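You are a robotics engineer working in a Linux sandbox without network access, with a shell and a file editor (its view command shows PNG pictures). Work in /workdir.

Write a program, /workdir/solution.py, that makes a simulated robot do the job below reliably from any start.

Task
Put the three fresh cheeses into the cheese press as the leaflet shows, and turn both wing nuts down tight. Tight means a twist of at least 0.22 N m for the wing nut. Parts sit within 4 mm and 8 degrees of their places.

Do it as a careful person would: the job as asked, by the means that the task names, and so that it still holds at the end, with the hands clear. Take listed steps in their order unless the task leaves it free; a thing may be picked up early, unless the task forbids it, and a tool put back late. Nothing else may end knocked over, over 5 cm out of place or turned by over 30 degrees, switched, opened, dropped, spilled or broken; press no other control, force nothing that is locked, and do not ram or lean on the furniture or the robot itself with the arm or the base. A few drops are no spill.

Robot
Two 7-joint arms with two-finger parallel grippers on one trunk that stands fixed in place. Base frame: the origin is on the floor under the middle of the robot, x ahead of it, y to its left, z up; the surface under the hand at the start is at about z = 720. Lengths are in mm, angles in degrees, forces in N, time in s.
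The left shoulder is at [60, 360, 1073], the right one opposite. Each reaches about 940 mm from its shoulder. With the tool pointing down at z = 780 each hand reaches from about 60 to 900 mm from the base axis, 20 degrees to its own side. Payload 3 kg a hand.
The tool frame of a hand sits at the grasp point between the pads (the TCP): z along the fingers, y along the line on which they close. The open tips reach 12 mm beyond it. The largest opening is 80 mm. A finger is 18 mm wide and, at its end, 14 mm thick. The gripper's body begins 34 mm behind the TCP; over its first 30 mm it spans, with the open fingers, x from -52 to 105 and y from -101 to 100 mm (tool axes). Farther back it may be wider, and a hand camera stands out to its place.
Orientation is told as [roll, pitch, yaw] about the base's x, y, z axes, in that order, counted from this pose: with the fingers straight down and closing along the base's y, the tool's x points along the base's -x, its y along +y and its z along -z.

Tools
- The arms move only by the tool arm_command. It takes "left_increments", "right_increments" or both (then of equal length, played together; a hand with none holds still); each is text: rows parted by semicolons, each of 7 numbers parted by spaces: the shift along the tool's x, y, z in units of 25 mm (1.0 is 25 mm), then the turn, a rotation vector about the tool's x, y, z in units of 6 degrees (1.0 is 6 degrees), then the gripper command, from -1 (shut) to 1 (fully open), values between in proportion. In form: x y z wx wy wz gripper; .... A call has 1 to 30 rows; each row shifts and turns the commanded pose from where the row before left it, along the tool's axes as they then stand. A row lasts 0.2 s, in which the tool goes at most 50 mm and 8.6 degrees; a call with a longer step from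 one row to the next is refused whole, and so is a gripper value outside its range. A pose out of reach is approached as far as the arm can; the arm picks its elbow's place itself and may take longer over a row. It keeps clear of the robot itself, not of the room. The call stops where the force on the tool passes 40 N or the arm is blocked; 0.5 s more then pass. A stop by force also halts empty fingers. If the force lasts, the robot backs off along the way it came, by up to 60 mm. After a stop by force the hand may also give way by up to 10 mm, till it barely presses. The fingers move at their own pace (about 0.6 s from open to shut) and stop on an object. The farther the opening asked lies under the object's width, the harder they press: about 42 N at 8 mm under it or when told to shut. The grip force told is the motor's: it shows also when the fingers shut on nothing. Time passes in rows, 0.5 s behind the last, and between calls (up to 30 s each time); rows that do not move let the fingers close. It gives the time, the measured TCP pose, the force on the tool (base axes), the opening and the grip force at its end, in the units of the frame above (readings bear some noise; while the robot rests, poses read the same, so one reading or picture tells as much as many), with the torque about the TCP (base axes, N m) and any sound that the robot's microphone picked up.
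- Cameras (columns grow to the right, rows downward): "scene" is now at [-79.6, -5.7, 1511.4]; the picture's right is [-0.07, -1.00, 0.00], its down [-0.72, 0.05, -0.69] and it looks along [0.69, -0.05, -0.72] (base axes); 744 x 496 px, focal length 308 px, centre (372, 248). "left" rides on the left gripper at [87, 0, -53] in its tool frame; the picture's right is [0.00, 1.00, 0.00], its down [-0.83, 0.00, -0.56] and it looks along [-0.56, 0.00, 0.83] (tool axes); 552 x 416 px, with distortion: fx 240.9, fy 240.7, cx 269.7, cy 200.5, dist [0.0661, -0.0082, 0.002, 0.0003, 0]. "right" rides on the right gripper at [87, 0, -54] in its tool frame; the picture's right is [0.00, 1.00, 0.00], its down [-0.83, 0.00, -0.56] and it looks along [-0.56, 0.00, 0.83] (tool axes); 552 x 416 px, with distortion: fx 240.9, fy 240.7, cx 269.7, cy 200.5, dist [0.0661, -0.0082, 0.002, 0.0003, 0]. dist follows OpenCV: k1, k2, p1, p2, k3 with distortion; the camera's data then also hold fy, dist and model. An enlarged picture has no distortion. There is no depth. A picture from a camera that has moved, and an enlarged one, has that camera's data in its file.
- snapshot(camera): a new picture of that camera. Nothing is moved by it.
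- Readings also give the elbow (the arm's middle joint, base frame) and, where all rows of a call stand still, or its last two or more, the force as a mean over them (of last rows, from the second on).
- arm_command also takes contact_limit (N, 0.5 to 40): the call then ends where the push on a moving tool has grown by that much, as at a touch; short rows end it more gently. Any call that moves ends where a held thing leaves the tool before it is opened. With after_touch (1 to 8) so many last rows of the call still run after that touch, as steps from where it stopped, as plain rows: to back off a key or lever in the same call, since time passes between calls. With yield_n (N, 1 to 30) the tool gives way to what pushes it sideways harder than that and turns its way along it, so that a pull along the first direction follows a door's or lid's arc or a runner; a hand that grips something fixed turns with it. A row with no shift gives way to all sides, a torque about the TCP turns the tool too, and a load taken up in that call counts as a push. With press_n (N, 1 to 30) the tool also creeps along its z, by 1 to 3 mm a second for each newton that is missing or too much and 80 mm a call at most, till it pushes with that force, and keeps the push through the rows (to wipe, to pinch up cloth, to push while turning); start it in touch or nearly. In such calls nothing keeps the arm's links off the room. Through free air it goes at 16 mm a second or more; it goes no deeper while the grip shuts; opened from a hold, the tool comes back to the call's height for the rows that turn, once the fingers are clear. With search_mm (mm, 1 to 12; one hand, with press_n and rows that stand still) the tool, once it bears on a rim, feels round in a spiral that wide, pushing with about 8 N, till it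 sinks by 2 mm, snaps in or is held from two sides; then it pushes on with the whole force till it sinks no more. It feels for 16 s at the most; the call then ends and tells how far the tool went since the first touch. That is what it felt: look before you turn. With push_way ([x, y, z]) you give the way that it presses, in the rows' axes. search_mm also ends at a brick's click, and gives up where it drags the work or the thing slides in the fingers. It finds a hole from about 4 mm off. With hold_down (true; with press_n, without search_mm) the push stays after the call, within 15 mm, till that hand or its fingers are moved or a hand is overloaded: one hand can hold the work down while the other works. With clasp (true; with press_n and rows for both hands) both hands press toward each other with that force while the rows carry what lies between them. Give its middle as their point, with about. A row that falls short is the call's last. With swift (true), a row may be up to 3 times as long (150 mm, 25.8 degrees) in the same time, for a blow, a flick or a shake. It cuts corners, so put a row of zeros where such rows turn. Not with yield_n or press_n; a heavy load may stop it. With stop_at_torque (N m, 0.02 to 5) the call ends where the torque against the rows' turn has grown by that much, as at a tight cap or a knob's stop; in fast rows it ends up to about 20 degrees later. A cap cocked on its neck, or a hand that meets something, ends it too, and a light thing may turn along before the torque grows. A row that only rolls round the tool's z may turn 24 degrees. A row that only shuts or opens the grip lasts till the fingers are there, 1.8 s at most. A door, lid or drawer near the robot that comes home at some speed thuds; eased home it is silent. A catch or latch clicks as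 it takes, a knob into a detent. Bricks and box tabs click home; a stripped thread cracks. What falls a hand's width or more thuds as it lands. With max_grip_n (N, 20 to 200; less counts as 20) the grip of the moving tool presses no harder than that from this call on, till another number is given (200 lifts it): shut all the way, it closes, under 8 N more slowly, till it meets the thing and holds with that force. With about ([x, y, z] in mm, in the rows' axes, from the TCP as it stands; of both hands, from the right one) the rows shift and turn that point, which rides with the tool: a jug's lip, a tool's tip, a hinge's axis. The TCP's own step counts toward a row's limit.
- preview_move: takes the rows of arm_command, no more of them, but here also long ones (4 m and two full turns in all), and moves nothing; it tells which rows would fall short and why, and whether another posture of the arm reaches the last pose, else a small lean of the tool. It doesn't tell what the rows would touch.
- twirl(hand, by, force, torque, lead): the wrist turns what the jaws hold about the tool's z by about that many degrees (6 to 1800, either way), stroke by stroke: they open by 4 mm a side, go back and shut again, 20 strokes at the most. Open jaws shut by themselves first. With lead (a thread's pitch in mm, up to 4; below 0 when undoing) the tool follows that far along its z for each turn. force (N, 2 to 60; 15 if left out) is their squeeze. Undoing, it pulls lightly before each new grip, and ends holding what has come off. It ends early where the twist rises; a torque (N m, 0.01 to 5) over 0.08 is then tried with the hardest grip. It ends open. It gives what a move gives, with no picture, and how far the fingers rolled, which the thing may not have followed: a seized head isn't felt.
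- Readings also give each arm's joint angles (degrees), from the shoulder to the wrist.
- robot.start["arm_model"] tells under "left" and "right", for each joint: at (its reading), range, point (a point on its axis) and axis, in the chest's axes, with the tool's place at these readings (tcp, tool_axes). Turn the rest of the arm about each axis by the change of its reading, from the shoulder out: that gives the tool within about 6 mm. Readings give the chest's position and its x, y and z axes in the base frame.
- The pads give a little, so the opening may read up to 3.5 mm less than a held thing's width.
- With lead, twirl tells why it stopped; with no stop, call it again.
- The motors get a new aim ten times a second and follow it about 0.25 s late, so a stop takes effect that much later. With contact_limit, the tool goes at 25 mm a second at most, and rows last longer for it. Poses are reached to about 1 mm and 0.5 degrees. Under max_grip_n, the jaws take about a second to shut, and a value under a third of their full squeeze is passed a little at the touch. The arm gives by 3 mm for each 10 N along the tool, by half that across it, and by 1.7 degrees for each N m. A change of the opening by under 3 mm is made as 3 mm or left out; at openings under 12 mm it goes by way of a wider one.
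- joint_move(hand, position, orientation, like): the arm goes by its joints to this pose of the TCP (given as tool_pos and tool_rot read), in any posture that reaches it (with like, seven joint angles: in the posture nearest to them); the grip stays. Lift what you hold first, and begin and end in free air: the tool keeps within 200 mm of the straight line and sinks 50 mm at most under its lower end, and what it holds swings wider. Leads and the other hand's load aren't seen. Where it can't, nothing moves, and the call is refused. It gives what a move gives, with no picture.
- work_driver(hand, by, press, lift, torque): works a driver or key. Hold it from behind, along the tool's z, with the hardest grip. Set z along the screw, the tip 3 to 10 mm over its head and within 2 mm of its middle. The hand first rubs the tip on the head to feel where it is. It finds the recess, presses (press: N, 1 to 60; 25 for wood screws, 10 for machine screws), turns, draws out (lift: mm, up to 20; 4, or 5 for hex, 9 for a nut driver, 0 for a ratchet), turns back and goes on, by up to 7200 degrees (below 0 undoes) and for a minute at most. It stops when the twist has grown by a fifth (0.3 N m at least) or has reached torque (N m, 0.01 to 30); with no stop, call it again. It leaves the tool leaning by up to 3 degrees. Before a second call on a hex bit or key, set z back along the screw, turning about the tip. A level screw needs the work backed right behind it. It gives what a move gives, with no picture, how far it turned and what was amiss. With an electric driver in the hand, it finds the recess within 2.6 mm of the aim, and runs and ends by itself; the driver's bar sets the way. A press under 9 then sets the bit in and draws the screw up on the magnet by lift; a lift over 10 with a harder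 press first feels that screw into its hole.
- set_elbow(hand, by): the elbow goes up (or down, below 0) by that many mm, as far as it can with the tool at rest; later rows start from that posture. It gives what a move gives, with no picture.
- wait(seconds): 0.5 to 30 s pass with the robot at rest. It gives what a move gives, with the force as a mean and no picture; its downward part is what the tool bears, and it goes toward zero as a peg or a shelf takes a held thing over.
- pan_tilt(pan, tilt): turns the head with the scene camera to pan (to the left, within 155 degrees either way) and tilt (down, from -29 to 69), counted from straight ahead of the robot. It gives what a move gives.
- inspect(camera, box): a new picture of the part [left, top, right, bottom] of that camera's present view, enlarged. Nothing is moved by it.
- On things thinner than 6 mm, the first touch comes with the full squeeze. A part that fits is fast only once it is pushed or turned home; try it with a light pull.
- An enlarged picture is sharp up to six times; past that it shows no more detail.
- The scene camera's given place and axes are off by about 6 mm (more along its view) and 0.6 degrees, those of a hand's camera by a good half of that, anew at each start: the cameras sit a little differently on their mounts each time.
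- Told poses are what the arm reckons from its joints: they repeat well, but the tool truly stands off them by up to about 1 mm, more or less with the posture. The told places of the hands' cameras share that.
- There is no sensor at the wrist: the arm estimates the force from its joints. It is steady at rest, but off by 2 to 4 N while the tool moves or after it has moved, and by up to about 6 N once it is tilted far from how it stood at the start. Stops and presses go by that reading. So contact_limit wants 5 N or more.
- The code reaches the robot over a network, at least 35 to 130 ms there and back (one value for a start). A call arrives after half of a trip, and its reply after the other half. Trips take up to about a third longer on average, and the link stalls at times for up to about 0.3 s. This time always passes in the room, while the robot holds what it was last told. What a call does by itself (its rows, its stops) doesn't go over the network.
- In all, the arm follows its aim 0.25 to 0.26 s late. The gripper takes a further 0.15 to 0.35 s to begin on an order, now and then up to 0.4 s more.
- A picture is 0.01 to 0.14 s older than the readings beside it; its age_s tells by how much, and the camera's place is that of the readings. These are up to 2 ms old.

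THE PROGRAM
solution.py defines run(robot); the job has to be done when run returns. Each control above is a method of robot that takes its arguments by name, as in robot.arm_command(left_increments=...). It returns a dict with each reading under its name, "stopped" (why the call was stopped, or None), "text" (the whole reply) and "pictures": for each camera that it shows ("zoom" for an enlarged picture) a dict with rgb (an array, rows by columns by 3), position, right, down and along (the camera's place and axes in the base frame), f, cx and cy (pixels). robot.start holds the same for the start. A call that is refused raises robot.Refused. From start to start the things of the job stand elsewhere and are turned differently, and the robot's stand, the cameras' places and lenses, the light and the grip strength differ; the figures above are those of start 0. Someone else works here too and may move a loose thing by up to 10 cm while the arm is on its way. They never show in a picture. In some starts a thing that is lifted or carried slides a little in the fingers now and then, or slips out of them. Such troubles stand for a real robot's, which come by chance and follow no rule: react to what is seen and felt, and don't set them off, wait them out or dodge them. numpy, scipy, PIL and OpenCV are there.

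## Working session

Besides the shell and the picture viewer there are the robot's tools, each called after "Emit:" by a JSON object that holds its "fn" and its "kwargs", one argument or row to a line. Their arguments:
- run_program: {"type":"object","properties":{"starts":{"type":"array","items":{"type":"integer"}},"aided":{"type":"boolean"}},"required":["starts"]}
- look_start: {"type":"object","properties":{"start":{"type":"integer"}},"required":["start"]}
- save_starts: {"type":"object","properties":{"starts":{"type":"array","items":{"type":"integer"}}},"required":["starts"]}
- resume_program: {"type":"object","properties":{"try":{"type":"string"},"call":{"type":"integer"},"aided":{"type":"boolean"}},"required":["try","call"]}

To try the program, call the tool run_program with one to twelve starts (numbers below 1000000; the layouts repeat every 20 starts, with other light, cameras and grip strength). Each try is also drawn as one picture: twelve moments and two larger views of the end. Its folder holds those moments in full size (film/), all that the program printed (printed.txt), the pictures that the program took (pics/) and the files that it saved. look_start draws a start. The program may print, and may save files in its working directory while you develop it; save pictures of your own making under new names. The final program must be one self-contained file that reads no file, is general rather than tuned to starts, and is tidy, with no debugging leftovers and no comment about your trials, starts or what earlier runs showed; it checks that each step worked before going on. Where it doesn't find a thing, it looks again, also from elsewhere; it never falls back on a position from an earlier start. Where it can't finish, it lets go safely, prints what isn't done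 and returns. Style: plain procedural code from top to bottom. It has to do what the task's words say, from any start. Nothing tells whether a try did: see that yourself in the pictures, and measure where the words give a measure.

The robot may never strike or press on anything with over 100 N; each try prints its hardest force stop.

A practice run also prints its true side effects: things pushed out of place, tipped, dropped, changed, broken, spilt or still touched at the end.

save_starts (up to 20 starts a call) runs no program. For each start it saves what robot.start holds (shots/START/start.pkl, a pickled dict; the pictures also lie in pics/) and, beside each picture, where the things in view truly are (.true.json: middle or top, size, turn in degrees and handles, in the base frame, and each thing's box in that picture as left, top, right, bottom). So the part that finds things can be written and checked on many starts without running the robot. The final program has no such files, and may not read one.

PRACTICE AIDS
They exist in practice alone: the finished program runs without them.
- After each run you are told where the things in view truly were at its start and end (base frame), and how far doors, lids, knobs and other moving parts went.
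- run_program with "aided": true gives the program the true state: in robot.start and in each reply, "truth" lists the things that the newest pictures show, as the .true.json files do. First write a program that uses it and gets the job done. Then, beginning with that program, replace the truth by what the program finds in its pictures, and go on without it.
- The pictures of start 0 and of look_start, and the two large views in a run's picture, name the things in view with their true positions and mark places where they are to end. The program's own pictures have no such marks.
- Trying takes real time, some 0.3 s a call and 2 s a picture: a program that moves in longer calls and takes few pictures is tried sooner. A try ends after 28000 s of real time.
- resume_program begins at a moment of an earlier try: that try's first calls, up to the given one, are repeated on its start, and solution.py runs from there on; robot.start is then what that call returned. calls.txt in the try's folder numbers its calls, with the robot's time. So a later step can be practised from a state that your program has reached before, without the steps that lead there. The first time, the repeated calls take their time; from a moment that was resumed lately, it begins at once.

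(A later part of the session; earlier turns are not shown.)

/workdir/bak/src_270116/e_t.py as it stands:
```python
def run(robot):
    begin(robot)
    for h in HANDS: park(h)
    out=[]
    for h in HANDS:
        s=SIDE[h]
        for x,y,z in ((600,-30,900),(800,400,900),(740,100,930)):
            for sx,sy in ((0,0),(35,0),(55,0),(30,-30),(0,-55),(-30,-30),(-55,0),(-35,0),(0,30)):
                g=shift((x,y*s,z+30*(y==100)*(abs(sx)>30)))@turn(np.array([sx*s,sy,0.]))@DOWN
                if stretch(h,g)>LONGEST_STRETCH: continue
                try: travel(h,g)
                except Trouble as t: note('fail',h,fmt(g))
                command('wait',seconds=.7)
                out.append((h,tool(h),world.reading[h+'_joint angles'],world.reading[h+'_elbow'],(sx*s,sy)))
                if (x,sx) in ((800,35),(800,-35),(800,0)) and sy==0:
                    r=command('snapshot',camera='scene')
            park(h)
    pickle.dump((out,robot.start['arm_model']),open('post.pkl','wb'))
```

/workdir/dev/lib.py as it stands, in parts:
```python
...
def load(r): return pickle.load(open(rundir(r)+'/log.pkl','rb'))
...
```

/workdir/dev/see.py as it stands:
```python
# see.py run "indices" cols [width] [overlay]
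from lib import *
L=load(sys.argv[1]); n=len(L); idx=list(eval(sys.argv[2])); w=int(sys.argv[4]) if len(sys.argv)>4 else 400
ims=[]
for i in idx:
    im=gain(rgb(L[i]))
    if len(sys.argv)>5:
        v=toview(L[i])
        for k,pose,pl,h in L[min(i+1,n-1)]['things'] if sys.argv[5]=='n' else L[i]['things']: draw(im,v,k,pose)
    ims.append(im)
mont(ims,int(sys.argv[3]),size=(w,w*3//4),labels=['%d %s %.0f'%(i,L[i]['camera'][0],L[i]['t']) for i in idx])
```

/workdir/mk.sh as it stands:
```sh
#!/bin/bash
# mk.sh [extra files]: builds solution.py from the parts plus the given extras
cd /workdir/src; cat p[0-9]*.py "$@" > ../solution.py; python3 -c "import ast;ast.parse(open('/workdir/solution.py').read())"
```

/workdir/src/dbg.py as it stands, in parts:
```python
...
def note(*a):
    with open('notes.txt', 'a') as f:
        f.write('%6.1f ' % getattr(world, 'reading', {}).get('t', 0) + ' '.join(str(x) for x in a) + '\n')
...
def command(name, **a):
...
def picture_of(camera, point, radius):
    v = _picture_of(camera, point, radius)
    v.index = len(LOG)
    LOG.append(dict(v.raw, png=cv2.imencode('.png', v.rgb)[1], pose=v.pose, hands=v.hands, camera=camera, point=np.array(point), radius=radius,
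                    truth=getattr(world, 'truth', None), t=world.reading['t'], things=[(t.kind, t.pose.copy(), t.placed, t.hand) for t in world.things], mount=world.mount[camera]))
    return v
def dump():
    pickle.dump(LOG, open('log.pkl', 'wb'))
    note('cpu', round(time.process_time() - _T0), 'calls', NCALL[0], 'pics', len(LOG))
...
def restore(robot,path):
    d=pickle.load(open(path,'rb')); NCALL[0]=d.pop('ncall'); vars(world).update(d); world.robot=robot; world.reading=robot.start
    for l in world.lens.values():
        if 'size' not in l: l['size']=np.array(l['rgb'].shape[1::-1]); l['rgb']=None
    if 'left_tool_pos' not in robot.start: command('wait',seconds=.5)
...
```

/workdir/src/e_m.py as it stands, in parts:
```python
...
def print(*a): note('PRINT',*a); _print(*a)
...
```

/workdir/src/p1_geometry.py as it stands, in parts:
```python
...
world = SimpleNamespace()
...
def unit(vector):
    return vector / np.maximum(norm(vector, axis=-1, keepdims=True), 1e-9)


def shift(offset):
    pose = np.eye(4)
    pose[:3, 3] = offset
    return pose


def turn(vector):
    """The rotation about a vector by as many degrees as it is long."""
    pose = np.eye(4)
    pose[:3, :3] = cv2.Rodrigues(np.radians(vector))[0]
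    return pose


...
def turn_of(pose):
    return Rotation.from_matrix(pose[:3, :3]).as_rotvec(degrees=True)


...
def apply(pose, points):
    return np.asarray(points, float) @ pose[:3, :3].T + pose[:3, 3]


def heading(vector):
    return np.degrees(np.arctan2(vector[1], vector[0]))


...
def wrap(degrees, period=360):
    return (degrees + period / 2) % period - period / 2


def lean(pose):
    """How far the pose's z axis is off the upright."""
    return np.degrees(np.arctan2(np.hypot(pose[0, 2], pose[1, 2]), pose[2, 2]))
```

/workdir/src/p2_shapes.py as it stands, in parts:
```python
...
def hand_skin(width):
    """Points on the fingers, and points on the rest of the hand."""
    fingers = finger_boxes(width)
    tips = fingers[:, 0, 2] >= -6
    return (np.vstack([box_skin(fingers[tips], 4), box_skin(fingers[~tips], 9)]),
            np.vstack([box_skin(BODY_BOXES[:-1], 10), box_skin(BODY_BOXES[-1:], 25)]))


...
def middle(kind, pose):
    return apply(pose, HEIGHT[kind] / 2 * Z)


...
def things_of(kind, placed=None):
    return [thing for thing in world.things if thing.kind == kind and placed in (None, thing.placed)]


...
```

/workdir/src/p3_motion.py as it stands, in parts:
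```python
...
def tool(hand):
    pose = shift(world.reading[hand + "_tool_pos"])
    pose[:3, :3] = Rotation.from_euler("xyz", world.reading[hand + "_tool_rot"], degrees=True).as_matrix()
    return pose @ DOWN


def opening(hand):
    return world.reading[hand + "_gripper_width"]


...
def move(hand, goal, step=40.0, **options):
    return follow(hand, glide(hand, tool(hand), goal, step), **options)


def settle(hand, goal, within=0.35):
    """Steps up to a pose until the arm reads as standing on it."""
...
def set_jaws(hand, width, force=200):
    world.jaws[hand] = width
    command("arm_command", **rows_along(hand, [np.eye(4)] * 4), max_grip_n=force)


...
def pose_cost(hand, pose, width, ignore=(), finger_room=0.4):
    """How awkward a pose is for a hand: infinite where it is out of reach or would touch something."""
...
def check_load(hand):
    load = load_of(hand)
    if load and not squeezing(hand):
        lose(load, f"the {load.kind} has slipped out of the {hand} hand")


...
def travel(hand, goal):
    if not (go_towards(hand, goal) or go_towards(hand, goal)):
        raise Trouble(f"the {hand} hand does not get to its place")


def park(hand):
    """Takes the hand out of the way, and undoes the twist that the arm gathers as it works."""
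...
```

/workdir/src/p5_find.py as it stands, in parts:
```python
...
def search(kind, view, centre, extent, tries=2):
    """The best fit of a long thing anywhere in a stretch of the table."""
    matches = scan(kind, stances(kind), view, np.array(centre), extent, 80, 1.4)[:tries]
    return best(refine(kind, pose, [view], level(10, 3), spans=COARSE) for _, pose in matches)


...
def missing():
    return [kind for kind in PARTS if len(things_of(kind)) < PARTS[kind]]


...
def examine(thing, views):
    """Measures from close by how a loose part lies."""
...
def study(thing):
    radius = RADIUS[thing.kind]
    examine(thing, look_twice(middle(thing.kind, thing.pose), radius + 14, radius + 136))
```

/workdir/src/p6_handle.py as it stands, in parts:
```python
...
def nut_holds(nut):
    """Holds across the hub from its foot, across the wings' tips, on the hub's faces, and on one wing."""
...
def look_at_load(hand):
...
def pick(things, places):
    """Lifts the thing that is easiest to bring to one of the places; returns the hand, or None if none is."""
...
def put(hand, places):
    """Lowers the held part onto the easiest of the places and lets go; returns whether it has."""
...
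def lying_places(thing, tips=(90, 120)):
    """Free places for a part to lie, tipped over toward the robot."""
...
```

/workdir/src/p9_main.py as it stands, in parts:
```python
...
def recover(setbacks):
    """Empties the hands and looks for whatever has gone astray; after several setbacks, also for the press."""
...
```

```bash
cd /workdir; cat > dev/tips.py <<'E'
import glob,re,sys
for f in sorted(sum((glob.glob('/workdir/runs/%s*/notes.txt'%a) for a in sys.argv[1:]),[])):
    L=open(f).read().split('\n')
    for i,l in enumerate(L):
        if 'choose ->' in l and ' nut ' in l and ' w 40' in l:
            err='';touch='';res='?'
            for m in L[i+1:i+14]:
                if 'choose' in m: res='rechosen'; break
                if 'examine' in m and 'ERR' in m: err=re.search(r'ERR (\[.*\])',m).group(1)
                if 'STOP' in m: touch+='T' if 'as much' in m else 'L' if 'left the' in m else 'F'
                if ' grip ' in m: res=m.split('grip')[1]
                if 'fit_load' in m: res+=' '+re.sub(r' +',' ',m.split('#')[1][4:].split('ERR')[0]); break
                if 'PRINT' in m: res='FAIL '+m[-30:]; break
            if res!='rechosen': print(f.split('/')[-2][::1].replace('_start','/'),l.split()[0],re.sub(r' +',' ',re.search(r'(left|right).*hold (.*) cpu',l).expand(r'\1 \2')).replace('w 40 ',''),re.search(r'lean \d+',l).group(0),err,touch,res)
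E
python3 dev/tips.py 044; grep -n "arm_command" runs/044_start77/calls.txt | awk -F: '$1>0' | sed -n 1,3p | cut -c1-300
```

```text
044/73 783.9 right [-2. 5. 14.] 67 sw -0,-23 roll -81 lean 90 [-0.3 -1.  -0.1]   39.3 33.2 0.85 d [-0.2 0.2 0.2] [ 0.2 -0.1 0. ] 
044/73 1103.2 left [-2. 5. 14.] 67 sw -12,-20 roll 53 lean 90 [ 0.3  0.3 -0. ]   39.3 33.7 0.82 d [0.3 0.7 0. ] [0.3 0.3 0.7] 
044/74 639.7 right [ 2. 5. 14.] 67 sw 12,-20 roll -46 lean 90 [-0.3 -1.1 -0.2]   39.6 21.7 0.84 d [ 1.1 0.6 -0.2] [0.9 0.1 0.2] 
044/74 869.7 right [-2. 5. 14.] 67 sw 12,-20 roll -48 lean 90 [-1.1 -1.1 -0.2] T FAIL he fingers have missed the nut
044/74 933.2 left [-2. 6. 16.] 45 sw 28,-36 roll -62 lean 91 [-0.8  0.9 -0. ]   39.4 21.5 0.78 d [-0.5 1.7 -0.2] [-0.6 0.5 -0.2] 
044/76 985.6 right [-0. 11. 15.] 55 sw -34,7 roll 42 lean 90 [-0.1 -0.7  0. ]   40.6 25.8 0.81 d [-0.4 -0.4 0.6] [-0.5 -1. 0.6] 
044/76 1236.5 right [ 2. 5. 14.] 67 sw 3,-23 roll -74 lean 90 [-0.1  0.3 -0. ] T  39.4 25.7 0.84 d [-0.3 -0.3 0.1] [-0.1 -0.2 -0.6] 
044/77 651.5 left [-2. 5. 14.] 67 sw 1,-22 roll 82 lean 89 [-3.2 -0.8  0. ]  FAIL he fingers have missed the nut
044/77 775.9 right [-2. 5. 14.] 67 sw 12,-19 roll -49 lean 89 [-2.1 -2.3  0.3] F FAIL he fingers have missed the nut
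044/77 839.0 right [-2. 6. 16.] 45 sw -10,-44 roll 88 lean 90 [ 2.2  0.2 -0. ] T FAIL he fingers have missed the nut
044/77 916.3 right [-2. 5. 14.] 67 sw 6,-22 roll -29 lean 90 [-1.1 -0.4 -0.2]   39.5 25.6 0.81 d [ 1.4 -0.3 -0.8] [-0.3 0. -1.5] 
044/79 585.2 right [ 2. 7. 15.] 67 sw 7,-22 roll -41 lean 90 [-2.1  0.6 -0.1]  FAIL he fingers have missed the nut
044/80 1029.6 right [ 0. 11. 15.] 55 sw -23,-1 roll 58 lean 78 [ 0.2 -0.4  0.1]   40.7 27.8 0.77 d [ 0.1 -0.1 0.3] [-0.6 -2.8 -0.2] 
044/80 1254.9 right [-2. 5. 14.] 67 sw 0,-23 roll -79 lean 90 [-0.6  0.4 -0.1] T FAIL he fingers have missed the nut
044/80 1305.6 right [-0. 2. 21.] 0 sw -0,-1 roll -71 lean 1 [-1.  -0.6  0. ]   40.7 27.8 0.85 d [ 0.6 -0.3 0.4] [-0.6 -0.1 -0.4] 
044/88 691.2 right [ 2. 5. 14.] 67 sw 3,-23 roll -73 lean 90 [1.5 0.2 0. ]   39.3 34.2 0.85 d [-0.6 -0.2 0.7] [ 0.6 -0.2 -0.5] 
044/88 915.8 right [ 2. 5. 14.] 67 sw 14,-18 roll -12 lean 90 [ 1.4  0.2 -0. ] TL FAIL he fingers have missed the nut
044/88 1022.2 left [-2. 5. 14.] 67 sw 0,-23 roll 82 lean 90 [-3.2 -0.6 -0.1]   39.1 34.4 0.85 d [ 1.4 -0.2 -0.5] [-0.2 -0.5 -0.8] 
044/91 644.3 left [-1. 5. 14.] 67 sw -11,-21 roll 53 lean 90 [-0.1 -0.1 -0.1] T FAIL he fingers have missed the nut
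044/91 693.3 right [ 1. 5. 16.] 67 sw 25,2 roll 50 lean 89 [ 1.3 -0.6  1. ]   39.8 33.7 0.82 d [-0.2 1.7 -0.4] [-2.4 -4.3 0.7] 
044/91 922.6 right [-1. 5. 16.] 67 sw 24,-7 roll 14 lean 90 [-1.  -1.3  0.9]   40.2 34.1 0.84 d [ 1. 1.3 -0.3] [ 0.6 -0.4 1.1] 
4:4 2.2 s arm_command
5:5 5.2 s arm_command
6:6 6.4 s arm_command
```

```bash
cd /workdir; grep -n "SAVE" runs/044_start74/notes.txt | tail -8; awk '$2>868 && $2<898' runs/044_start74/calls.txt; cat src/e_n.py src/e_t.py
```

```text
107: 449.5 SAVE put_in_follower_78.0_318 call 318
119: 497.0 SAVE put_in_follower_0.0_348 call 348
133: 541.8 SAVE put_in_beam_382 call 382
146: 585.8 SAVE start_nut_-128.0_418 call 418
194: 822.0 SAVE start_nut_128.0_553 call 553
215: 896.6 SAVE recover_1_605 call 605
218: 910.4 SAVE start_nut_128.0_612 call 612
258:1134.3 SAVE tighten__740 call 740
587 869.7 s arm_command
588 869.8 s inspect
589 875.2 s preview_move
590 876.8 s arm_command
591 879.1 s arm_command
592 879.2 s inspect
593 880.6 s arm_command
594 880.6 s inspect
595 881.4 s arm_command
596 882.2 s arm_command
597 883.0 s arm_command
598 883.7 s arm_command
599 887.0 s arm_command
600 887.7 s arm_command
601 889.8 s arm_command
602 891.1 s wait
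603 893.1 s arm_command
604 895.1 s arm_command
605 896.6 s wait
def run(robot):
    begin(robot); get_ready(); find_parts(); save('parts')
    for i,y in enumerate(RODS):
        for k in range(5):
            try:
                if k: recover(k)
                hand=fetch('nut',place_for('nut',y)); nut=load_of(hand)
                note('GOT NUT',terr('nut',nut.pose)); set_aside(hand); nut.placed=True; break
            except Trouble as t: print(t)
    dump(); note('real %.0f'%(time.time()-_W0))
def run(robot):
    restore(robot,'/workdir/runs/039_start60/start_nut_-128.0_435.pkl')
    h='right'; world.jaws[h]=0
    def pic(tag):
        r=command('snapshot',camera=h); note(tag,world.reading[h+'_tool_pos'],world.reading[h+'_wrist_force'],[ (t['centre'],t.get('tilt')) for t in r.get('truth',[]) if 'nut' in t['name']][1:])
    pic('start'); T=tool(h)
    set_jaws(h,23.3); 
    move(h,shift(10*Z)@tool(h),12); pic('up')
    for i in range(3):
        command('wait',seconds=8); pic('wait')
    set_jaws(h,80); pic('wide')
    set_jaws(h,30); pic('narrow')
    move(h,shift(-3*Z)@T,2.5,contact_limit=8); pic('down')
    move(h,tool(h)@shift(8*Y*np.sign(-tool(h)[0,1])),2.5); pic('side')
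    move(h,shift(10*Z)@tool(h),12); pic('up')
    dump()
```

```bash
cd /workdir; cat > src/e_t.py <<'E'
def run(robot):
    restore(robot,'/workdir/runs/044_start74/start_nut_128.0_553.pkl')
    L=pickle.load(open('/workdir/runs/044_start74/log.pkl','rb'))
    for t,(k,p,pl,h) in zip(world.things,L[128]['things']): assert t.kind==k; t.pose=p
    h='right'; world.jaws[h]=55
    nut=things_of('nut',False)[0]
    hold=min((c for d,o,w in nut_holds(nut) if w==40 for c in (o,o@turn(180*Z))),key=lambda o:norm((nut.pose@o@shift(-26*Z)-tool(h))[:3,3])+norm(turn_of(inv(nut.pose@o)@tool(h))))
    note('hold',hold[:3,3],'tips',apply(inv(hold),[(21,0,14),(-21,0,14)]))
    pose=nut.pose@hold
    def st(tag):
        r=world.reading; note(tag,'d',(tool(h)-pose)[:3,3].round(2),'turn',turn_of(tool(h)@inv(pose)).round(1),'gap %.2f'%(apply(tool(h),hand_skin(round(opening(h)))[0])[:,2].min()-720),'F',r[h+'_wrist_force'],'M',r[h+'_moment'],'w',r[h+'_gripper_width'],r[h+'_finger_force'])
    st('start')
    settle(h,pose@shift(-25*Z)); st('over')
    note(move(h,pose,2.5,contact_limit=6)); st('down'); note(world.reading['text'][:400])
    command('wait',seconds=1); st('wait')
    for dz in (3,2,1.5,1,0.5,0,-0.5,-1,-1.5,-2,-2.5,-3,4):
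        move(h,shift(dz*Z)@pose); command('wait',seconds=1); st('dz %s'%dz)
    settle(h,pose); st('settled')
    picture_of(h,middle('nut',nut.pose),40)
    for w in (48,44,41,38):
        set_jaws(h,w); command('wait',seconds=.8); st('w %s'%w); picture_of(h,middle('nut',nut.pose),40)
    dump()
E
./mk.sh dbg.py e_t.py
```

```text
(no output)
```

Emit:
{"fn": "resume_program", "kwargs": {
  "try": "044_start74",
  "call": 594,
  "aided": true
}}

```text
start 74: the program ran to its end; ended at 938 s after 47 calls; force stops 0; side effects: press nut is still touched; picture: runs/045_start74/film.png
truly, at the start (base frame, mm): press bed middle [775.0, -70.0, 802.0], turned -88.0 degrees; cheese mould middle [760.0, 150.0, 761.0], turned -32.0 degrees; fresh cheese middle [740.0, -279.0, 751.0], turned 176.0 degrees; wooden follower middle [580.0, 129.0, 746.0], turned 3.0 degrees; cheese mould middle [638.0, 224.0, 761.0], turned -122.0 degrees; fresh cheese middle [612.0, -360.0, 747.0], turned 13.0 degrees; wooden follower middle [851.0, 264.0, 746.0], turned 71.0 degrees; cheese mould middle [621.0, 329.0, 761.0], turned -94.0 degrees; fresh cheese middle [777.0, -515.0, 745.0], turned -70.0 degrees; wooden follower middle [760.0, 340.0, 751.0], turned -177.0 degrees; press beam middle [653.0, -74.0, 751.0], turned -88.0 degrees; wing nut middle [813.0, -383.0, 739.0], turned 39.0 degrees; wing nut middle [628.0, -414.0, 736.0], turned -158.0 degrees; draining board middle [725.0, -72.0, 731.0], turned -88.0 degrees
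truly, at the end (base frame, mm): press bed middle [775.0, -70.0, 802.0], turned -88.0 degrees; cheese mould middle [776.0, -70.0, 787.0], turned -33.0 degrees; wooden follower middle [778.0, -148.0, 821.0], turned -22.0 degrees; cheese mould middle [778.0, -148.0, 787.0], turned 139.0 degrees; wooden follower middle [775.0, -71.0, 821.0], turned 26.0 degrees; cheese mould middle [772.0, 7.0, 787.0], turned 174.0 degrees; wooden follower middle [772.0, 7.0, 821.0], turned 50.0 degrees; press beam middle [775.0, -70.0, 851.0], turned -88.0 degrees; wing nut middle [576.0, -3.0, 729.0], turned -43.0 degrees; draining board middle [725.0, -72.0, 731.0], turned -88.0 degrees
```

```bash
cd /workdir; cat runs/045_start74/notes.txt | cut -c1-220; cd dev; python3 see.py 045 "[0,1,2,3,4]" 3 520
```

```text
 880.6 hold [-1.74  5.06 13.55] tips [[  5.17 -19.86  11.04]
 [ -0.17  19.86  -1.54]]
 880.6 start d [-8.18 -5.84 23.96] turn [-0.4 -0.  -0. ] gap 24.68 F [-5.8, -1.1, 0.3] M [0.09, -0.36, -0.16] w 55.4 0.2
 883.8 over d [-8.18 -5.24 23.06] turn [ 0.1 -0.1 -0. ] gap 23.71 F [-3.7, 0.9, -0.7] M [-0.09, -0.23, -0.22] w 55.4 0.1
 887.1   STOP arm_command stopped in row 12 (right hand): the force on the tool changed by as much as was asked; the commanded pose now 
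 887.1 stopped in row 12 (right hand): the force on the tool changed by as much as was asked; the commanded pose now lies on the row's line, as far along as the tool got
 887.1 down d [ 0.42 -0.44  0.26] turn [-0.2  0.2 -0.1] gap 1.05 F [-3.2, -2.8, 2.6] M [0.14, -0.13, 0.0] w 55.4 0.1
 887.1 t: 887.1
left_tool_pos: [430.0, 500.2, 1019.9]
left_tool_rot: [-0.1, 0.0, -0.1]
left_wrist_force: [-0.5, -0.2, 0.6]
left_moment: [-0.14, -0.11, 0.03]
left_gripper_width: 33.2
left_finger_force: 0.0
left_joint angles: [-27.4, -23.0, 6.5, 150.5, 3.4, 52.5, -23.5]
left_elbow: [22.0, 330.2, 1395.8]
right_tool_pos: [568.0, -6.1, 734.5]
right_tool_rot: [0.1, -22.8, 31.6]
right_wrist_force: [-3.2, -2.8, 
 888.7 wait d [ 0.32 -0.44  0.26] turn [-0.2  0.2 -0. ] gap 1.05 F [-3.1, -2.7, 2.3] M [0.15, -0.14, 0.02] w 55.4 0.0
 891.0 dz 3 d [0.32 0.66 2.66] turn [-0.2  0.2 -0.1] gap 3.45 F [-2.9, -2.2, -1.1] M [0.16, -0.2, -0.17] w 55.4 0.1
 893.3 dz 2 d [ 0.02 -0.54  2.46] turn [ 0.3 -0.3 -0. ] gap 3.10 F [-2.0, -2.7, -1.1] M [0.22, -0.1, -0.13] w 55.4 0.1
 895.6 dz 1.5 d [-0.08 -0.24  1.06] turn [-0.1  0.2  0.4] gap 1.78 F [-2.8, -3.0, -0.7] M [0.22, -0.08, -0.08] w 55.4 0.0
 897.9 dz 1 d [-0.28  0.06  1.16] turn [-0.2 -0.2 -0.1] gap 1.94 F [-3.0, -0.8, 0.0] M [0.06, -0.11, -0.09] w 55.4 0.0
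 900.2 dz 0.5 d [0.52 0.26 1.06] turn [-0.1  0.2 -0.1] gap 1.78 F [-4.0, -1.4, -0.5] M [0.15, -0.24, -0.12] w 55.4 0.1
 902.5 dz 0 d [-0.28  0.36  0.16] turn [ 0.  -0.2 -0. ] gap 0.94 F [-3.4, -0.7, 2.0] M [0.0, -0.26, -0.13] w 55.4 0.0
 904.8 dz -0.5 d [-0.28  0.36  0.16] turn [ 0.  -0.2 -0. ] gap 0.94 F [-3.4, -0.7, 1.9] M [0.0, -0.25, -0.13] w 55.4 0.0
 907.1 dz -1 d [-0.18  0.16  0.16] turn [-0.1  0.  -0. ] gap 0.94 F [-4.1, 0.2, 4.6] M [-0.03, -0.3, -0.09] w 55.1 0.1
 909.4 dz -1.5 d [-0.18  0.26  0.06] turn [-0.2 -0.  -0.1] gap 0.91 F [-4.7, -0.3, 6.6] M [-0.11, -0.3, -0.11] w 55.3 0.1
 911.7 dz -2 d [-0.08  0.16  0.06] turn [-0.   0.1 -0.1] gap 0.78 F [-8.8, -1.0, 12.0] M [-0.37, -0.32, -0.24] w 54.9 0.0
 914.0 dz -2.5 d [0.02 0.16 0.06] turn [-0.2 -0.  -0.2] gap 0.91 F [-10.9, -2.2, 17.8] M [-0.45, -0.34, -0.27] w 54.7 0.1
 917.8 dz -3 d [-0.08 -0.04  0.06] turn [-0.  -0.3  0. ] gap 0.91 F [-12.9, -3.8, 24.4] M [-0.55, -0.3, -0.36] w 54.7 0.0
 921.7 dz 4 d [-0.08 -0.04  0.06] turn [-0.  -0.2  0.1] gap 0.84 F [-10.6, -1.9, 16.5] M [-0.45, -0.33, -0.33] w 54.7 0.2
 921.7 settled d [-0.08 -0.04  0.06] turn [-0.  -0.2  0.1] gap 0.84 F [-10.6, -1.9, 16.5] M [-0.45, -0.33, -0.33] w 54.7 0.2
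 924.7 w 48 d [ 1.52 -2.64  0.26] turn [-0.1  0.2  0.1] gap 0.99 F [-7.7, -5.6, 15.1] M [-0.57, -0.37, -0.31] w 48.5 1.4
 927.4 w 44 d [ 2.42 -3.94  0.26] turn [-0.1  0.  -0.1] gap 1.05 F [-5.4, -7.4, 15.8] M [-0.53, -0.34, -0.2] w 45.6 2.1
 930.2 w 41 d [ 3.22 -4.74  0.16] turn [-0.2 -0.  -0.1] gap 1.01 F [-2.8, -10.9, 16.5] M [-0.41, -0.22, -0.1] w 43.2 3.6
 937.6 w 38 d [ 2.62 -3.04  0.36] turn [ 0.3 -0.2  0.2] gap 1.04 F [-1.8, -6.7, 15.5] M [-0.44, -0.33, -0.15] w 39.8 4.1
 937.6 cpu 1 calls 600 pics 5
```

View /workdir/a.png

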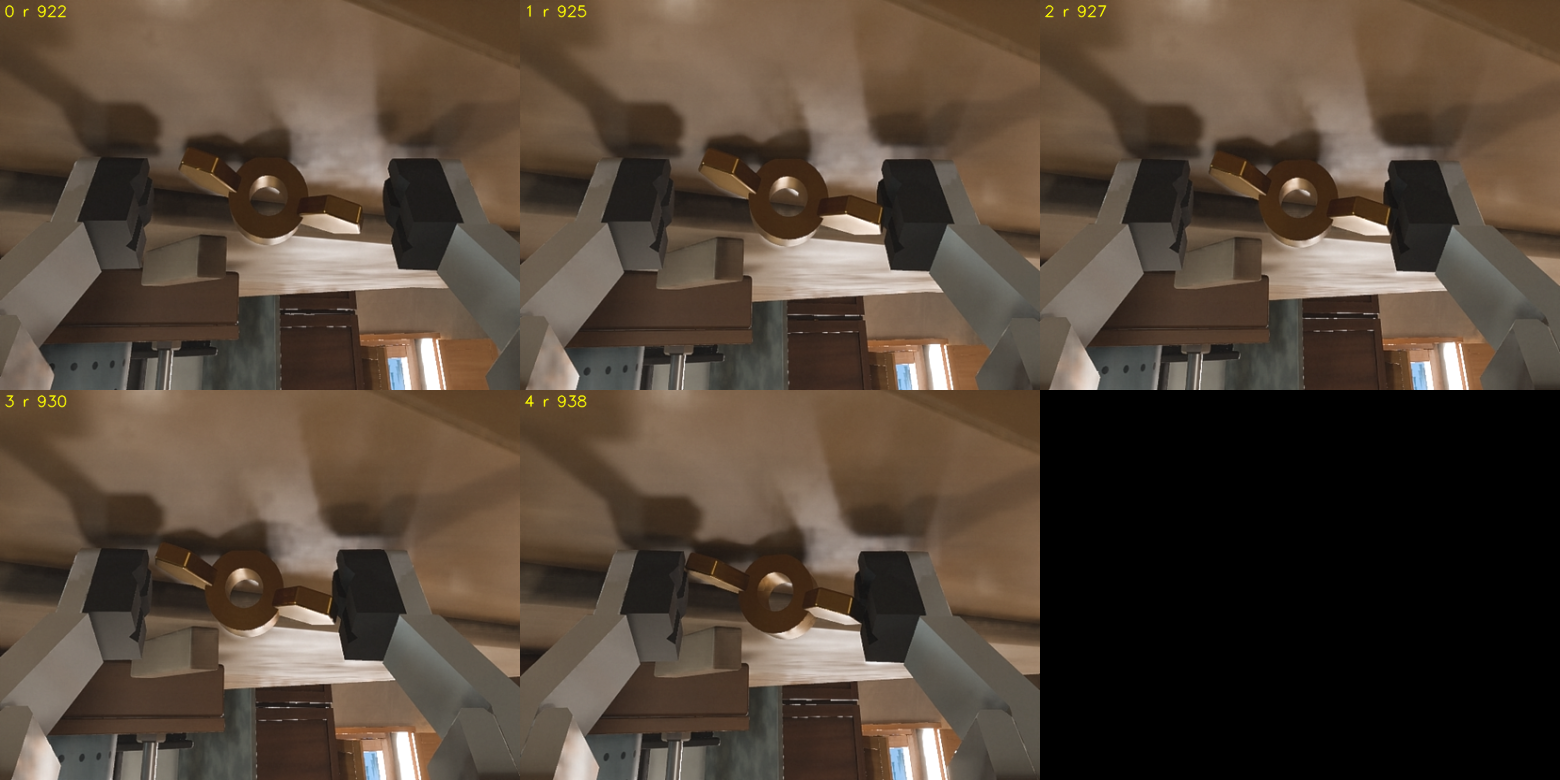

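```bash
cd /workdir; cat > src/e_t.py <<'E'
def run(robot):
    restore(robot,'/workdir/runs/044_start74/start_nut_128.0_553.pkl')
    L=pickle.load(open('/workdir/runs/044_start74/log.pkl','rb'))
    for t,(k,p,pl,h) in zip(world.things,L[128]['things']): assert t.kind==k; t.pose=p
    h='right'; world.jaws[h]=55
    rng=np.random.default_rng(SEED); fresh=True
    for i in range(COUNT):
      try:
        if missing(): recover(1)
        nut=things_of('nut',False)[0]
        if not fresh: study(nut)
        fresh=False
        if not(80<lean(nut.pose)<100 and abs(wrap(heading(nut.pose[:3,2])-180))<70 and nut.pose[0,3]<610 and abs(nut.pose[1,3])<90):
            hand=pick([nut],lying_places(nut,(90,))) ; put(hand,lying_places(nut,(90,))); study(nut); park('left')
        tilt,gap,(ex,ey)=TILTS[i%len(TILTS)],GAPS[i//len(TILTS)%len(GAPS)],rng.uniform(-2,2,2)
        def goal():
            a=nut.pose[:3,2]*(1,1,0); a=unit(a); y=np.cross(Z,a)
            R=np.eye(4); R[:3,:3]=np.array([a,y,-Z*1]).T; R[:3,1]=np.cross(R[:3,2],R[:3,0])
            R=turn((90-tilt)*y)@R
            if R[:3,2]@a>0.01: R=turn(-2*(90-tilt)*y)@R
            sk=apply(R,hand_skin(55)[0]); low=sk[:,2].min()
            along={67:6.5,78:4,90:0,55:7.5}[tilt]
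            corner=min((apply(R,(s*along,0,12)) for s in (1,-1)),key=lambda p:p[2])
            c=apply(nut.pose,14*Z)
            return shift(np.r_[c[:2]-corner[:2],720+TOUCH+gap-low]+ex*a+ey*y)@R
        set_jaws(h,55); park('left')
        travel(h,goal()@shift(-26*Z))
        examine(nut,[picture_of(h,middle('nut',nut.pose),44)])
        pose=goal(); settle(h,pose@shift(-12*Z)); move(h,pose,2.5); settle(h,pose,0.4)
        g=apply(tool(h),hand_skin(55)[0])[:,2].min()-720; F=world.reading[h+'_wrist_force'][2]; e=inv(pose)@tool(h)
        set_jaws(h,0,35); command('wait',seconds=.8); w=opening(h)
        note('TIPS',tilt,gap,'g %.1f F %.1f ex %.1f ey %.1f w %.1f'%(g,F,ex,ey,w),world.reading[h+'_finger_force'])
        if w>36:
            nut.hand,nut.grasp=h,inv(tool(h))@nut.pose; b=nut.pose.copy(); T=tool(h)
            move(h,shift(15*Z)@T,8); check_load(h); g0=nut.grasp.copy(); look_at_load(h)
            note('HELD',turn_of(nut.grasp@inv(g0)).round(),apply(nut.grasp,[(21,0,14),(-21,0,14)]).round(1).tolist())
            move(h,T,4); nut.hand=None
        set_jaws(h,55); move(h,shift(40*Z)@tool(h),12)
        if w>36:
            examine(nut,[picture_of(h,middle('nut',nut.pose),44)]); fresh=True
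      except Trouble as t: print(t)
    dump()
SEED=1; COUNT=54; TILTS=(67,78,90); GAPS=(0.4,1.2,2.0); TOUCH=0.9
E
./mk.sh dbg.py e_t.py
```

```text
(no output)
```

Emit:
{"fn": "resume_program", "kwargs": {
  "try": "044_start74",
  "call": 594,
  "aided": true
}}

```text
start 74: the program crashed; ended at 1460 s after 377 calls; force stops 8, the hardest at 52 N; side effects: none; picture: runs/046_start74/film.png
truly, at the start (base frame, mm): press bed middle [775.0, -70.0, 802.0], turned -88.0 degrees; cheese mould middle [760.0, 150.0, 761.0], turned -32.0 degrees; fresh cheese middle [740.0, -279.0, 751.0], turned 176.0 degrees; wooden follower middle [580.0, 129.0, 746.0], turned 3.0 degrees; cheese mould middle [638.0, 224.0, 761.0], turned -122.0 degrees; fresh cheese middle [612.0, -360.0, 747.0], turned 13.0 degrees; wooden follower middle [851.0, 264.0, 746.0], turned 71.0 degrees; cheese mould middle [621.0, 329.0, 761.0], turned -94.0 degrees; fresh cheese middle [777.0, -515.0, 745.0], turned -70.0 degrees; wooden follower middle [760.0, 340.0, 751.0], turned -177.0 degrees; press beam middle [653.0, -74.0, 751.0], turned -88.0 degrees; wing nut middle [813.0, -383.0, 739.0], turned 39.0 degrees; wing nut middle [628.0, -414.0, 736.0], turned -158.0 degrees; draining board middle [725.0, -72.0, 731.0], turned -88.0 degrees
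truly, at the end (base frame, mm): press bed middle [776.0, -75.0, 802.0], turned -88.0 degrees; cheese mould middle [776.0, -76.0, 787.0], turned -33.0 degrees; wooden follower middle [778.0, -153.0, 821.0], turned -22.0 degrees; cheese mould middle [778.0, -153.0, 787.0], turned 139.0 degrees; wooden follower middle [775.0, -76.0, 821.0], turned 26.0 degrees; cheese mould middle [772.0, 2.0, 787.0], turned 174.0 degrees; wooden follower middle [772.0, 2.0, 821.0], turned 50.0 degrees; press beam middle [775.0, -75.0, 851.0], turned -88.0 degrees; wing nut middle [780.0, -203.0, 872.0], turned 116.0 degrees; wing nut middle [592.0, -50.0, 731.0], turned -113.0 degrees; draining board middle [726.0, -77.0, 731.0], turned -88.0 degrees
Traceback (most recent call last):
ValueError: not enough values to unpack (expected 2, got 0)

During handling of the above exception, another exception occurred:

Traceback (most recent call last):
  File "solution.py", line 1954, in run
    hand=pick([nut],lying_places(nut,(90,))) ; put(hand,lying_places(nut,(90,))); study(nut); park('left')
                                               ~~~^^^^^^^^^^^^^^^^^^^^^^^^^^^^^^
  File "solution.py", line 1454, in put
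    way = way_to(hand, places)
  File "solution.py", line 1443, in way_to
    for _, place, hold in ways_to_put(hand, inv(load_of(hand).grasp), opening(hand), places)[:12]:
                                            ~~~^^^^^^^^^^^^^^^^^^^^^
numpy.linalg.LinAlgError: 0-dimensional array given. Array must be at least two-dimensional
```

```bash
cd /workdir; grep "TIPS\|HELD\|STOP\|PRINT\|choose" runs/046_start74/notes.txt | cut -c1-150
```

```text
 894.5 TIPS 67 0.4 g 1.3 F 1.4 ex 0.0 ey 1.8 w 39.6 22.0
 895.5 HELD [ 0.  0. -1.] [[5.4, -19.9, 11.9], [1.0, 20.0, -0.5]]
 913.8 TIPS 78 0.4 g 1.9 F -1.1 ex -1.4 ey 1.8 w 39.6 22.5
 914.7 HELD [ 0.  0. -2.] [[4.1, -20.1, 12.2], [2.5, 19.9, -0.7]]
 933.6 TIPS 90 0.4 g 1.0 F -0.1 ex -0.8 ey -0.3 w 39.4 21.7
 934.5 HELD [ 0. -0.  0.] [[-0.4, -19.7, 11.6], [-0.7, 20.0, -2.1]]
 947.6 TIPS 67 1.2 g 1.8 F 0.6 ex 1.3 ey -0.4 w 0.0 17.3
 974.2   STOP arm_command stopped in row 1 (right hand): the force on the tool passed its limit at 46 N (the readings are from after the
 979.4 TIPS 78 1.2 g 7.3 F 12.8 ex 0.2 ey -1.9 w 27.9 22.1
1031.6   STOP arm_command stopped in row 1 (right hand): the force on the tool passed its limit at 52 N (the readings are from after the
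1036.8 TIPS 90 1.2 g 9.1 F 16.7 ex 1.0 ey 0.2 w 27.0 21.9
1087.4   STOP arm_command stopped in row 1 (right hand): the force on the tool passed its limit at 42 N (the readings are from after the
1092.6 TIPS 67 2.0 g 7.9 F 15.1 ex -0.7 ey 1.2 w 27.0 22.1
1139.3   STOP arm_command stopped in row 1 (right hand): the force on the tool passed its limit at 46 N (the readings are from after the
1147.6 TIPS 78 2.0 g 8.2 F 25.4 ex -0.8 ey -0.2 w 27.4 21.7
1197.1   STOP arm_command stopped in row 1 (right hand): the force on the tool passed its limit at 50 N (the readings are from after the
1203.1 TIPS 90 2.0 g 9.0 F 13.0 ex -1.5 ey -0.4 w 27.4 21.7
1249.6   STOP arm_command stopped in row 1 (right hand): the force on the tool passed its limit at 50 N (the readings are from after the
1257.6 TIPS 67 0.4 g 8.5 F 31.5 ex -1.2 ey -1.0 w 30.4 21.7
1306.4   STOP arm_command stopped in row 1 (right hand): the force on the tool passed its limit at 46 N (the readings are from after the
1312.3 TIPS 78 0.4 g 7.7 F 13.7 ex 1.0 ey -0.9 w 26.9 21.8
1358.2   STOP arm_command stopped in row 1 (right hand): the force on the tool passed its limit at 46 N (the readings are from after the
1366.5 TIPS 90 0.4 g 8.5 F 29.1 ex -0.1 ey 1.9 w 24.1 21.9
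1399.1 choose ->('board', 90) right nut at [599.  93. 729.] lean 90 hold [ 4. 15.  6.] 90 w 11 sw -3,2 roll -38 cpu 13
1422.9   STOP arm_command stopped in row 5 (right hand): the force on the tool changed by as much as was asked; the commanded pose now l
1448.7 TIPS 67 1.2 g 2.4 F -0.4 ex 1.8 ey 0.9 w 0.0 15.0
1460.0 choose nut->('board', 90) none cpu 19
```

```bash
cd /workdir; python3 - <<'E'
s=open('src/e_t.py').read()
s=s.replace("""        if not(80<lean(nut.pose)<100 and abs(wrap(heading(nut.pose[:3,2])-180))<70 and nut.pose[0,3]<610 and abs(nut.pose[1,3])<90):
            hand=pick([nut],lying_places(nut,(90,))) ; put(hand,lying_places(nut,(90,))); study(nut); park('left')
""","")
s=s.replace("""        set_jaws(h,55); park('left')
""","""        if not(80<lean(nut.pose)<100 and np.isfinite(pose_cost(h,goal(),62,[nut],-1)) and nut.pose[2,3]<731 and nut.pose[0,3]>550):
            hand=pick([nut],lying_places(nut,(90,)))
            if not hand: break
            put(hand,lying_places(nut,(90,))); continue
        set_jaws(h,55); park('left')
""")
s=s.replace("move(h,pose,2.5); settle(h,pose,0.4)","move(h,pose,2.5,contact_limit=10)")
s=s.replace("            move(h,T,4); nut.hand=None","            move(h,shift(np.r_[np.clip((572,0)-T[:2,3],-8,8),0])@T,4); nut.hand=None")
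s=s.replace("SEED=1","SEED=2").replace("GAPS=(0.4,1.2,2.0)","GAPS=(0.3,1.0,1.7)")
open('src/e_t.py','w').write(s)
E
./mk.sh dbg.py e_t.py
```

```text
(no output)
```

Emit:
{"fn": "resume_program", "kwargs": {
  "try": "044_start74",
  "call": 594,
  "aided": true
}}

```text
start 74: the program ran to its end; ended at 1213 s after 248 calls; force stops 1, the hardest at 40 N; side effects: none; picture: runs/047_start74/film.png
truly, at the start (base frame, mm): press bed middle [775.0, -70.0, 802.0], turned -88.0 degrees; cheese mould middle [760.0, 150.0, 761.0], turned -32.0 degrees; fresh cheese middle [740.0, -279.0, 751.0], turned 176.0 degrees; wooden follower middle [580.0, 129.0, 746.0], turned 3.0 degrees; cheese mould middle [638.0, 224.0, 761.0], turned -122.0 degrees; fresh cheese middle [612.0, -360.0, 747.0], turned 13.0 degrees; wooden follower middle [851.0, 264.0, 746.0], turned 71.0 degrees; cheese mould middle [621.0, 329.0, 761.0], turned -94.0 degrees; fresh cheese middle [777.0, -515.0, 745.0], turned -70.0 degrees; wooden follower middle [760.0, 340.0, 751.0], turned -177.0 degrees; press beam middle [653.0, -74.0, 751.0], turned -88.0 degrees; wing nut middle [813.0, -383.0, 739.0], turned 39.0 degrees; wing nut middle [628.0, -414.0, 736.0], turned -158.0 degrees; draining board middle [725.0, -72.0, 731.0], turned -88.0 degrees
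truly, at the end (base frame, mm): press bed middle [775.0, -70.0, 802.0], turned -88.0 degrees; cheese mould middle [776.0, -70.0, 787.0], turned -33.0 degrees; wooden follower middle [778.0, -148.0, 821.0], turned -22.0 degrees; cheese mould middle [778.0, -148.0, 787.0], turned 139.0 degrees; wooden follower middle [775.0, -71.0, 821.0], turned 26.0 degrees; cheese mould middle [772.0, 7.0, 787.0], turned 174.0 degrees; wooden follower middle [772.0, 7.0, 821.0], turned 50.0 degrees; press beam middle [775.0, -70.0, 851.0], turned -88.0 degrees; wing nut middle [779.0, -198.0, 872.0], turned 116.0 degrees; wing nut middle [597.0, 12.0, 731.0], turned -59.0 degrees; draining board middle [725.0, -72.0, 731.0], turned -88.0 degrees; wrapped cheese middle [595.0, -770.0, 740.0], turned -94.0 degrees
```

```bash
cd /workdir; grep "TIPS\|HELD\|STOP\|PRINT\|choose\|exam" runs/047_start74/notes.txt | cut -c1-150
```

```text
 882.8 examine nut #0 0.82 d [ 0.6  0.3 -0.1] [-0.3  0.   0.1] ERR [-0.7 -1.  -0.2] tilt 89.9/90
 891.3 TIPS 67 0.3 g 1.1 F 0.4 ex -1.0 ey -0.8 w 39.4 21.7
 892.3 HELD [ 1. -0.  1.] [[7.1, -19.8, 11.0], [1.0, 19.8, -1.4]]
 896.8 examine nut #2 0.77 d [-0.9 -0.8 -0.1] [-0.1  0.2  0.6] ERR [-1.2 -1.3  0.2] tilt 89.8/90
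 899.2 examine nut #3 0.79 d [-0.2  0.1 -0.1] [-0.   0.2  0.1] ERR [-1.4 -1.2  0.1] tilt 89.6/90
 905.0 TIPS 78 0.3 g 0.6 F 1.1 ex 1.3 ey -1.6 w 39.4 22.4
 905.9 HELD [-0.  0.  0.] [[2.0, -20.1, 11.7], [-1.2, 19.6, -1.6]]
 910.7 examine nut #5 0.82 d [-0.3 -0.2 -0. ] [ 0.  -0.1  0.2] ERR [-0.4 -1.1 -0.2] tilt 89.6/90
 913.1 examine nut #6 0.83 d [ 0.4  0.1 -0. ] [-0.   0.  -0.1] ERR [ 0.  -1.  -0.2] tilt 89.6/90
 921.6 TIPS 90 0.3 g 1.1 F -0.2 ex 0.4 ey 0.9 w 39.6 21.6
 922.5 HELD [ 2.  0. -1.] [[-1.4, -19.8, 10.8], [-1.2, 20.2, -1.8]]
 927.1 examine nut #8 0.82 d [-0.4  0.3 -0. ] [ 0.3  0.3 -0.3] ERR [-0.5 -0.1 -0.4] tilt 89.3/90
 929.9 examine nut #9 0.84 d [-0.1 -0.1  0. ] [ 0.3  0.  -0.1] ERR [-0.6 -0.1 -0.4] tilt 89.5/90
 937.9 TIPS 67 1.0 g 2.1 F 2.1 ex -1.2 ey -1.8 w 39.6 22.3
 938.9 HELD [ 0. -1.  0.] [[7.0, -20.3, 11.6], [1.6, 19.7, -0.1]]
 943.6 examine nut #11 0.81 d [-0.6 -0.5 -0.2] [ 0.1  0.6 -0.3] ERR [-0.7 -0.5 -0.3] tilt 90.0/90
 946.2 examine nut #12 0.82 d [-0.1  0.2 -0.1] [0.1 0.3 0.1] ERR [-0.8 -0.3 -0.3] tilt 89.8/90
 954.4 TIPS 78 1.0 g 2.2 F 1.1 ex -0.9 ey 0.6 w 39.8 22.1
 955.4 HELD [ 1.  0. -1.] [[3.8, -20.1, 12.4], [1.6, 20.0, 0.0]]
 960.3 examine nut #14 0.83 d [-0.3 -0.5 -0.1] [ 0.4  0.3 -0.6] ERR [-0.1 -0.8 -0.4] tilt 89.6/90
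 962.7 examine nut #15 0.82 d [-0.1  0.  -0. ] [0.3 0.2 0.3] ERR [-0.2 -0.8 -0.5] tilt 89.5/90
 968.5 TIPS 90 1.0 g 2.0 F 0.1 ex 0.2 ey -1.4 w 39.4 22.4
 969.4 HELD [ 0. -0.  1.] [[-0.8, -20.0, 12.5], [-1.4, 19.8, -1.0]]
 974.2 examine nut #17 0.84 d [ 0.  -0.1 -0. ] [ 0.1  0.1 -0.1] ERR [-0.  -0.3 -0.8] tilt 89.6/90
 977.4 examine nut #18 0.84 d [0.2 0.4 0. ] [-0.  -0.1  0. ] ERR [ 0.2  0.2 -0.8] tilt 89.7/90
 983.9 TIPS 67 1.7 g 2.4 F -0.3 ex -0.3 ey 0.7 w 39.6 21.5
 984.8 HELD [ 0.  0. -1.] [[7.5, -20.0, 12.1], [2.8, 19.8, -0.2]]
 989.6 examine nut #20 0.84 d [ 0.6  0.1 -0. ] [ 0.2  0.1 -0.5] ERR [ 0.4 -0.4 -0.7] tilt 89.7/90
 992.0 examine nut #21 0.84 d [-0.1  0.1 -0. ] [0.1 0.1 0.1] ERR [ 0.3 -0.2 -0.7] tilt 89.7/90
 999.0   STOP arm_command stopped in row 3 (right hand): the force on the tool passed its limit at 40 N (the readings are from after the
1000.3 TIPS 78 1.7 g 3.5 F 2.1 ex -0.3 ey 0.5 w 22.8 21.5
1018.5 examine nut #22 0.68 d [-13.4  -3.3   5.5] [ 13.6 -35.9  38.8] ERR [-0.8 -0.  -0.1] tilt 121.7/122
1031.9 choose ->('board', 90) right nut at [569.   3. 734.] lean 122 hold [ 0. 10. 15.] 115 w 40 sw 6,-3 roll -4 cpu 4
1037.9 examine nut #24 0.76 d [ 0.9 -1.5  0. ] [ 0.3 -0.1 -2.3] ERR [-0.3 -1.4 -0.1] tilt 122.0/122
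1039.4 examine nut #25 0.77 d [ 0.4  0.4 -0. ] [ 0.1 -0.1 -0.8] ERR [-0.  -1.  -0.1] tilt 122.2/122
1077.9 examine nut #28 0.72 d [-0.5  3.7  1.4] [-17.8  -2.8  -0.8] ERR [ 0.1  0.1 -0. ] tilt 92.2/90
1095.3 examine nut #30 0.75 d [-0.4 -0.6 -0.2] [-0.5  0.7 -0.6] ERR [-0.4 -0.4 -0.1] tilt 91.6/90
1101.0 TIPS 67 0.3 g 1.5 F 2.4 ex -0.4 ey -1.3 w 39.8 22.2
1102.0 HELD [-0.  1.  1.] [[0.9, -20.1, -1.0], [5.5, 19.9, 11.0]]
1107.0 examine nut #32 0.73 d [-1.6 -0.1 -0.1] [-0.3  0.1 -0.4] ERR [-1.7 -0.6  0.4] tilt 90.2/90
1109.4 examine nut #33 0.74 d [-0.3 -0.1 -0.1] [-0.4  0.1 -0. ] ERR [-1.9 -0.7  0.3] tilt 90.0/90
1117.4 TIPS 78 0.3 g 0.7 F 1.8 ex -0.6 ey 0.0 w 39.4 21.9
1118.3 HELD [ 1.  0. -1.] [[-0.9, -20.0, -1.0], [2.6, 19.6, 12.4]]
1123.3 examine nut #35 0.78 d [-0.5 -0.4 -0. ] [-0.1  0.1 -0.2] ERR [-0.5 -0.2 -0.8] tilt 89.8/90
1125.7 examine nut #36 0.79 d [ 0.6  0.2 -0. ] [-0.  -0.   0.4] ERR [ 0.1 -0.1 -0.8] tilt 89.8/90
1133.8 TIPS 90 0.3 g 1.5 F 1.9 ex 1.6 ey 1.1 w 39.3 21.7
1134.8 HELD [-0.  0.  0.] [[-1.6, -20.0, -1.9], [-1.4, 19.8, 11.6]]
1139.7 examine nut #38 0.75 d [-1.5 -0.5 -0. ] [-0.1 -0.1 -0.9] ERR [-1.  -0.2  0.8] tilt 89.9/90
1142.5 examine nut #39 0.73 d [-2.1 -0.1 -0.1] [-0.1 -0.  -0.9] ERR [-3.1 -0.1  0.7] tilt 89.9/90
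1150.5 TIPS 67 1.0 g 2.5 F 1.6 ex -0.7 ey 1.7 w 16.2 22.0
1169.2 examine nut #40 0.74 d [  0.2 -14.1  -0.7] [  1.    0.3 -22.2] ERR [-0.  -0.   0.1] tilt 89.4/90
1188.2 examine nut #42 0.78 d [-0.6 -0.5  0. ] [-0.2 -0.2 -0.2] ERR [-0.6 -0.5  0. ] tilt 89.7/90
1194.8   STOP arm_command stopped in row 1 (right hand): the held thing left the tool; the commanded pose is now the measured one
1196.2 TIPS 78 1.0 g 2.1 F -2.1 ex -0.1 ey 0.8 w 0.0 17.1
1213.0 examine nut #43 0.70 d [ 13.5 -12.6  -8.9] [ 8.3 90.6 29.5] ERR [-0.   0.4  0.1] tilt 0.5/0
1213.0 choose nut->('board', 90) none cpu 10
```

```bash
cd /workdir; python3 - <<'E'
s=open('src/e_t.py').read()
s=s.replace("""            hand=pick([nut],lying_places(nut,(90,)))
            if not hand: break
            put(hand,lying_places(nut,(90,))); continue
""","""            tp=(90,) if lean(nut.pose)>30 else (65,)
            hand=pick([nut],lying_places(nut,tp))
            if not hand: break
            put(hand,lying_places(nut,tp)); continue
""")
s=s.replace("720+TOUCH+gap-low","720+TOUCH-low")
s=s.replace("move(h,pose,2.5,contact_limit=10)","move(h,shift(3*Z)@pose,2.5); stop=move(h,shift(-2.5*Z)@pose,0.8,contact_limit=6); g1=apply(tool(h),hand_skin(55)[0])[:,2].min()-720; F1=world.reading[h+'_wrist_force'][2]\n        if gap: move(h,shift(gap*Z)@tool(h))")
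s=s.replace("note('TIPS',tilt,gap,","note('TIPS',tilt,gap,bool(stop),'g1 %.1f F1 %.1f'%(g1,F1),")
s=s.replace("SEED=2","SEED=3").replace("GAPS=(0.3,1.0,1.7)","GAPS=(0,0.6,0,-0.6)").replace("TILTS=(67,78,90)","TILTS=(67,78,55)").replace("COUNT=54","COUNT=48")
open('src/e_t.py','w').write(s)
E
./mk.sh dbg.py e_t.py
```

```text
(no output)
```

Emit:
{"fn": "resume_program", "kwargs": {
  "try": "044_start74",
  "call": 594,
  "aided": true
}}

```text
start 74: the program ran to its end; ended at 2477 s after 1121 calls; force stops 3, the hardest at 40 N; side effects: none; picture: runs/048_start74/film.png
truly, at the start (base frame, mm): press bed middle [775.0, -70.0, 802.0], turned -88.0 degrees; cheese mould middle [760.0, 150.0, 761.0], turned -32.0 degrees; fresh cheese middle [740.0, -279.0, 751.0], turned 176.0 degrees; wooden follower middle [580.0, 129.0, 746.0], turned 3.0 degrees; cheese mould middle [638.0, 224.0, 761.0], turned -122.0 degrees; fresh cheese middle [612.0, -360.0, 747.0], turned 13.0 degrees; wooden follower middle [851.0, 264.0, 746.0], turned 71.0 degrees; cheese mould middle [621.0, 329.0, 761.0], turned -94.0 degrees; fresh cheese middle [777.0, -515.0, 745.0], turned -70.0 degrees; wooden follower middle [760.0, 340.0, 751.0], turned -177.0 degrees; press beam middle [653.0, -74.0, 751.0], turned -88.0 degrees; wing nut middle [813.0, -383.0, 739.0], turned 39.0 degrees; wing nut middle [628.0, -414.0, 736.0], turned -158.0 degrees; draining board middle [725.0, -72.0, 731.0], turned -88.0 degrees
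truly, at the end (base frame, mm): press bed middle [775.0, -70.0, 802.0], turned -88.0 degrees; cheese mould middle [776.0, -70.0, 787.0], turned -33.0 degrees; wooden follower middle [778.0, -148.0, 821.0], turned -22.0 degrees; cheese mould middle [778.0, -148.0, 787.0], turned 139.0 degrees; wooden follower middle [776.0, -71.0, 821.0], turned 26.0 degrees; cheese mould middle [772.0, 7.0, 787.0], turned 174.0 degrees; wooden follower middle [772.0, 7.0, 821.0], turned 50.0 degrees; press beam middle [775.0, -70.0, 851.0], turned -88.0 degrees; wing nut middle [779.0, -198.0, 872.0], turned 116.0 degrees; wing nut middle [571.0, -18.0, 729.0], turned 95.0 degrees; draining board middle [725.0, -72.0, 731.0], turned -88.0 degrees; wrapped cheese middle [595.0, -770.0, 740.0], turned -94.0 degrees
a nut is not where it was
the nut has slipped out of the right hand
a nut is not where it was
```

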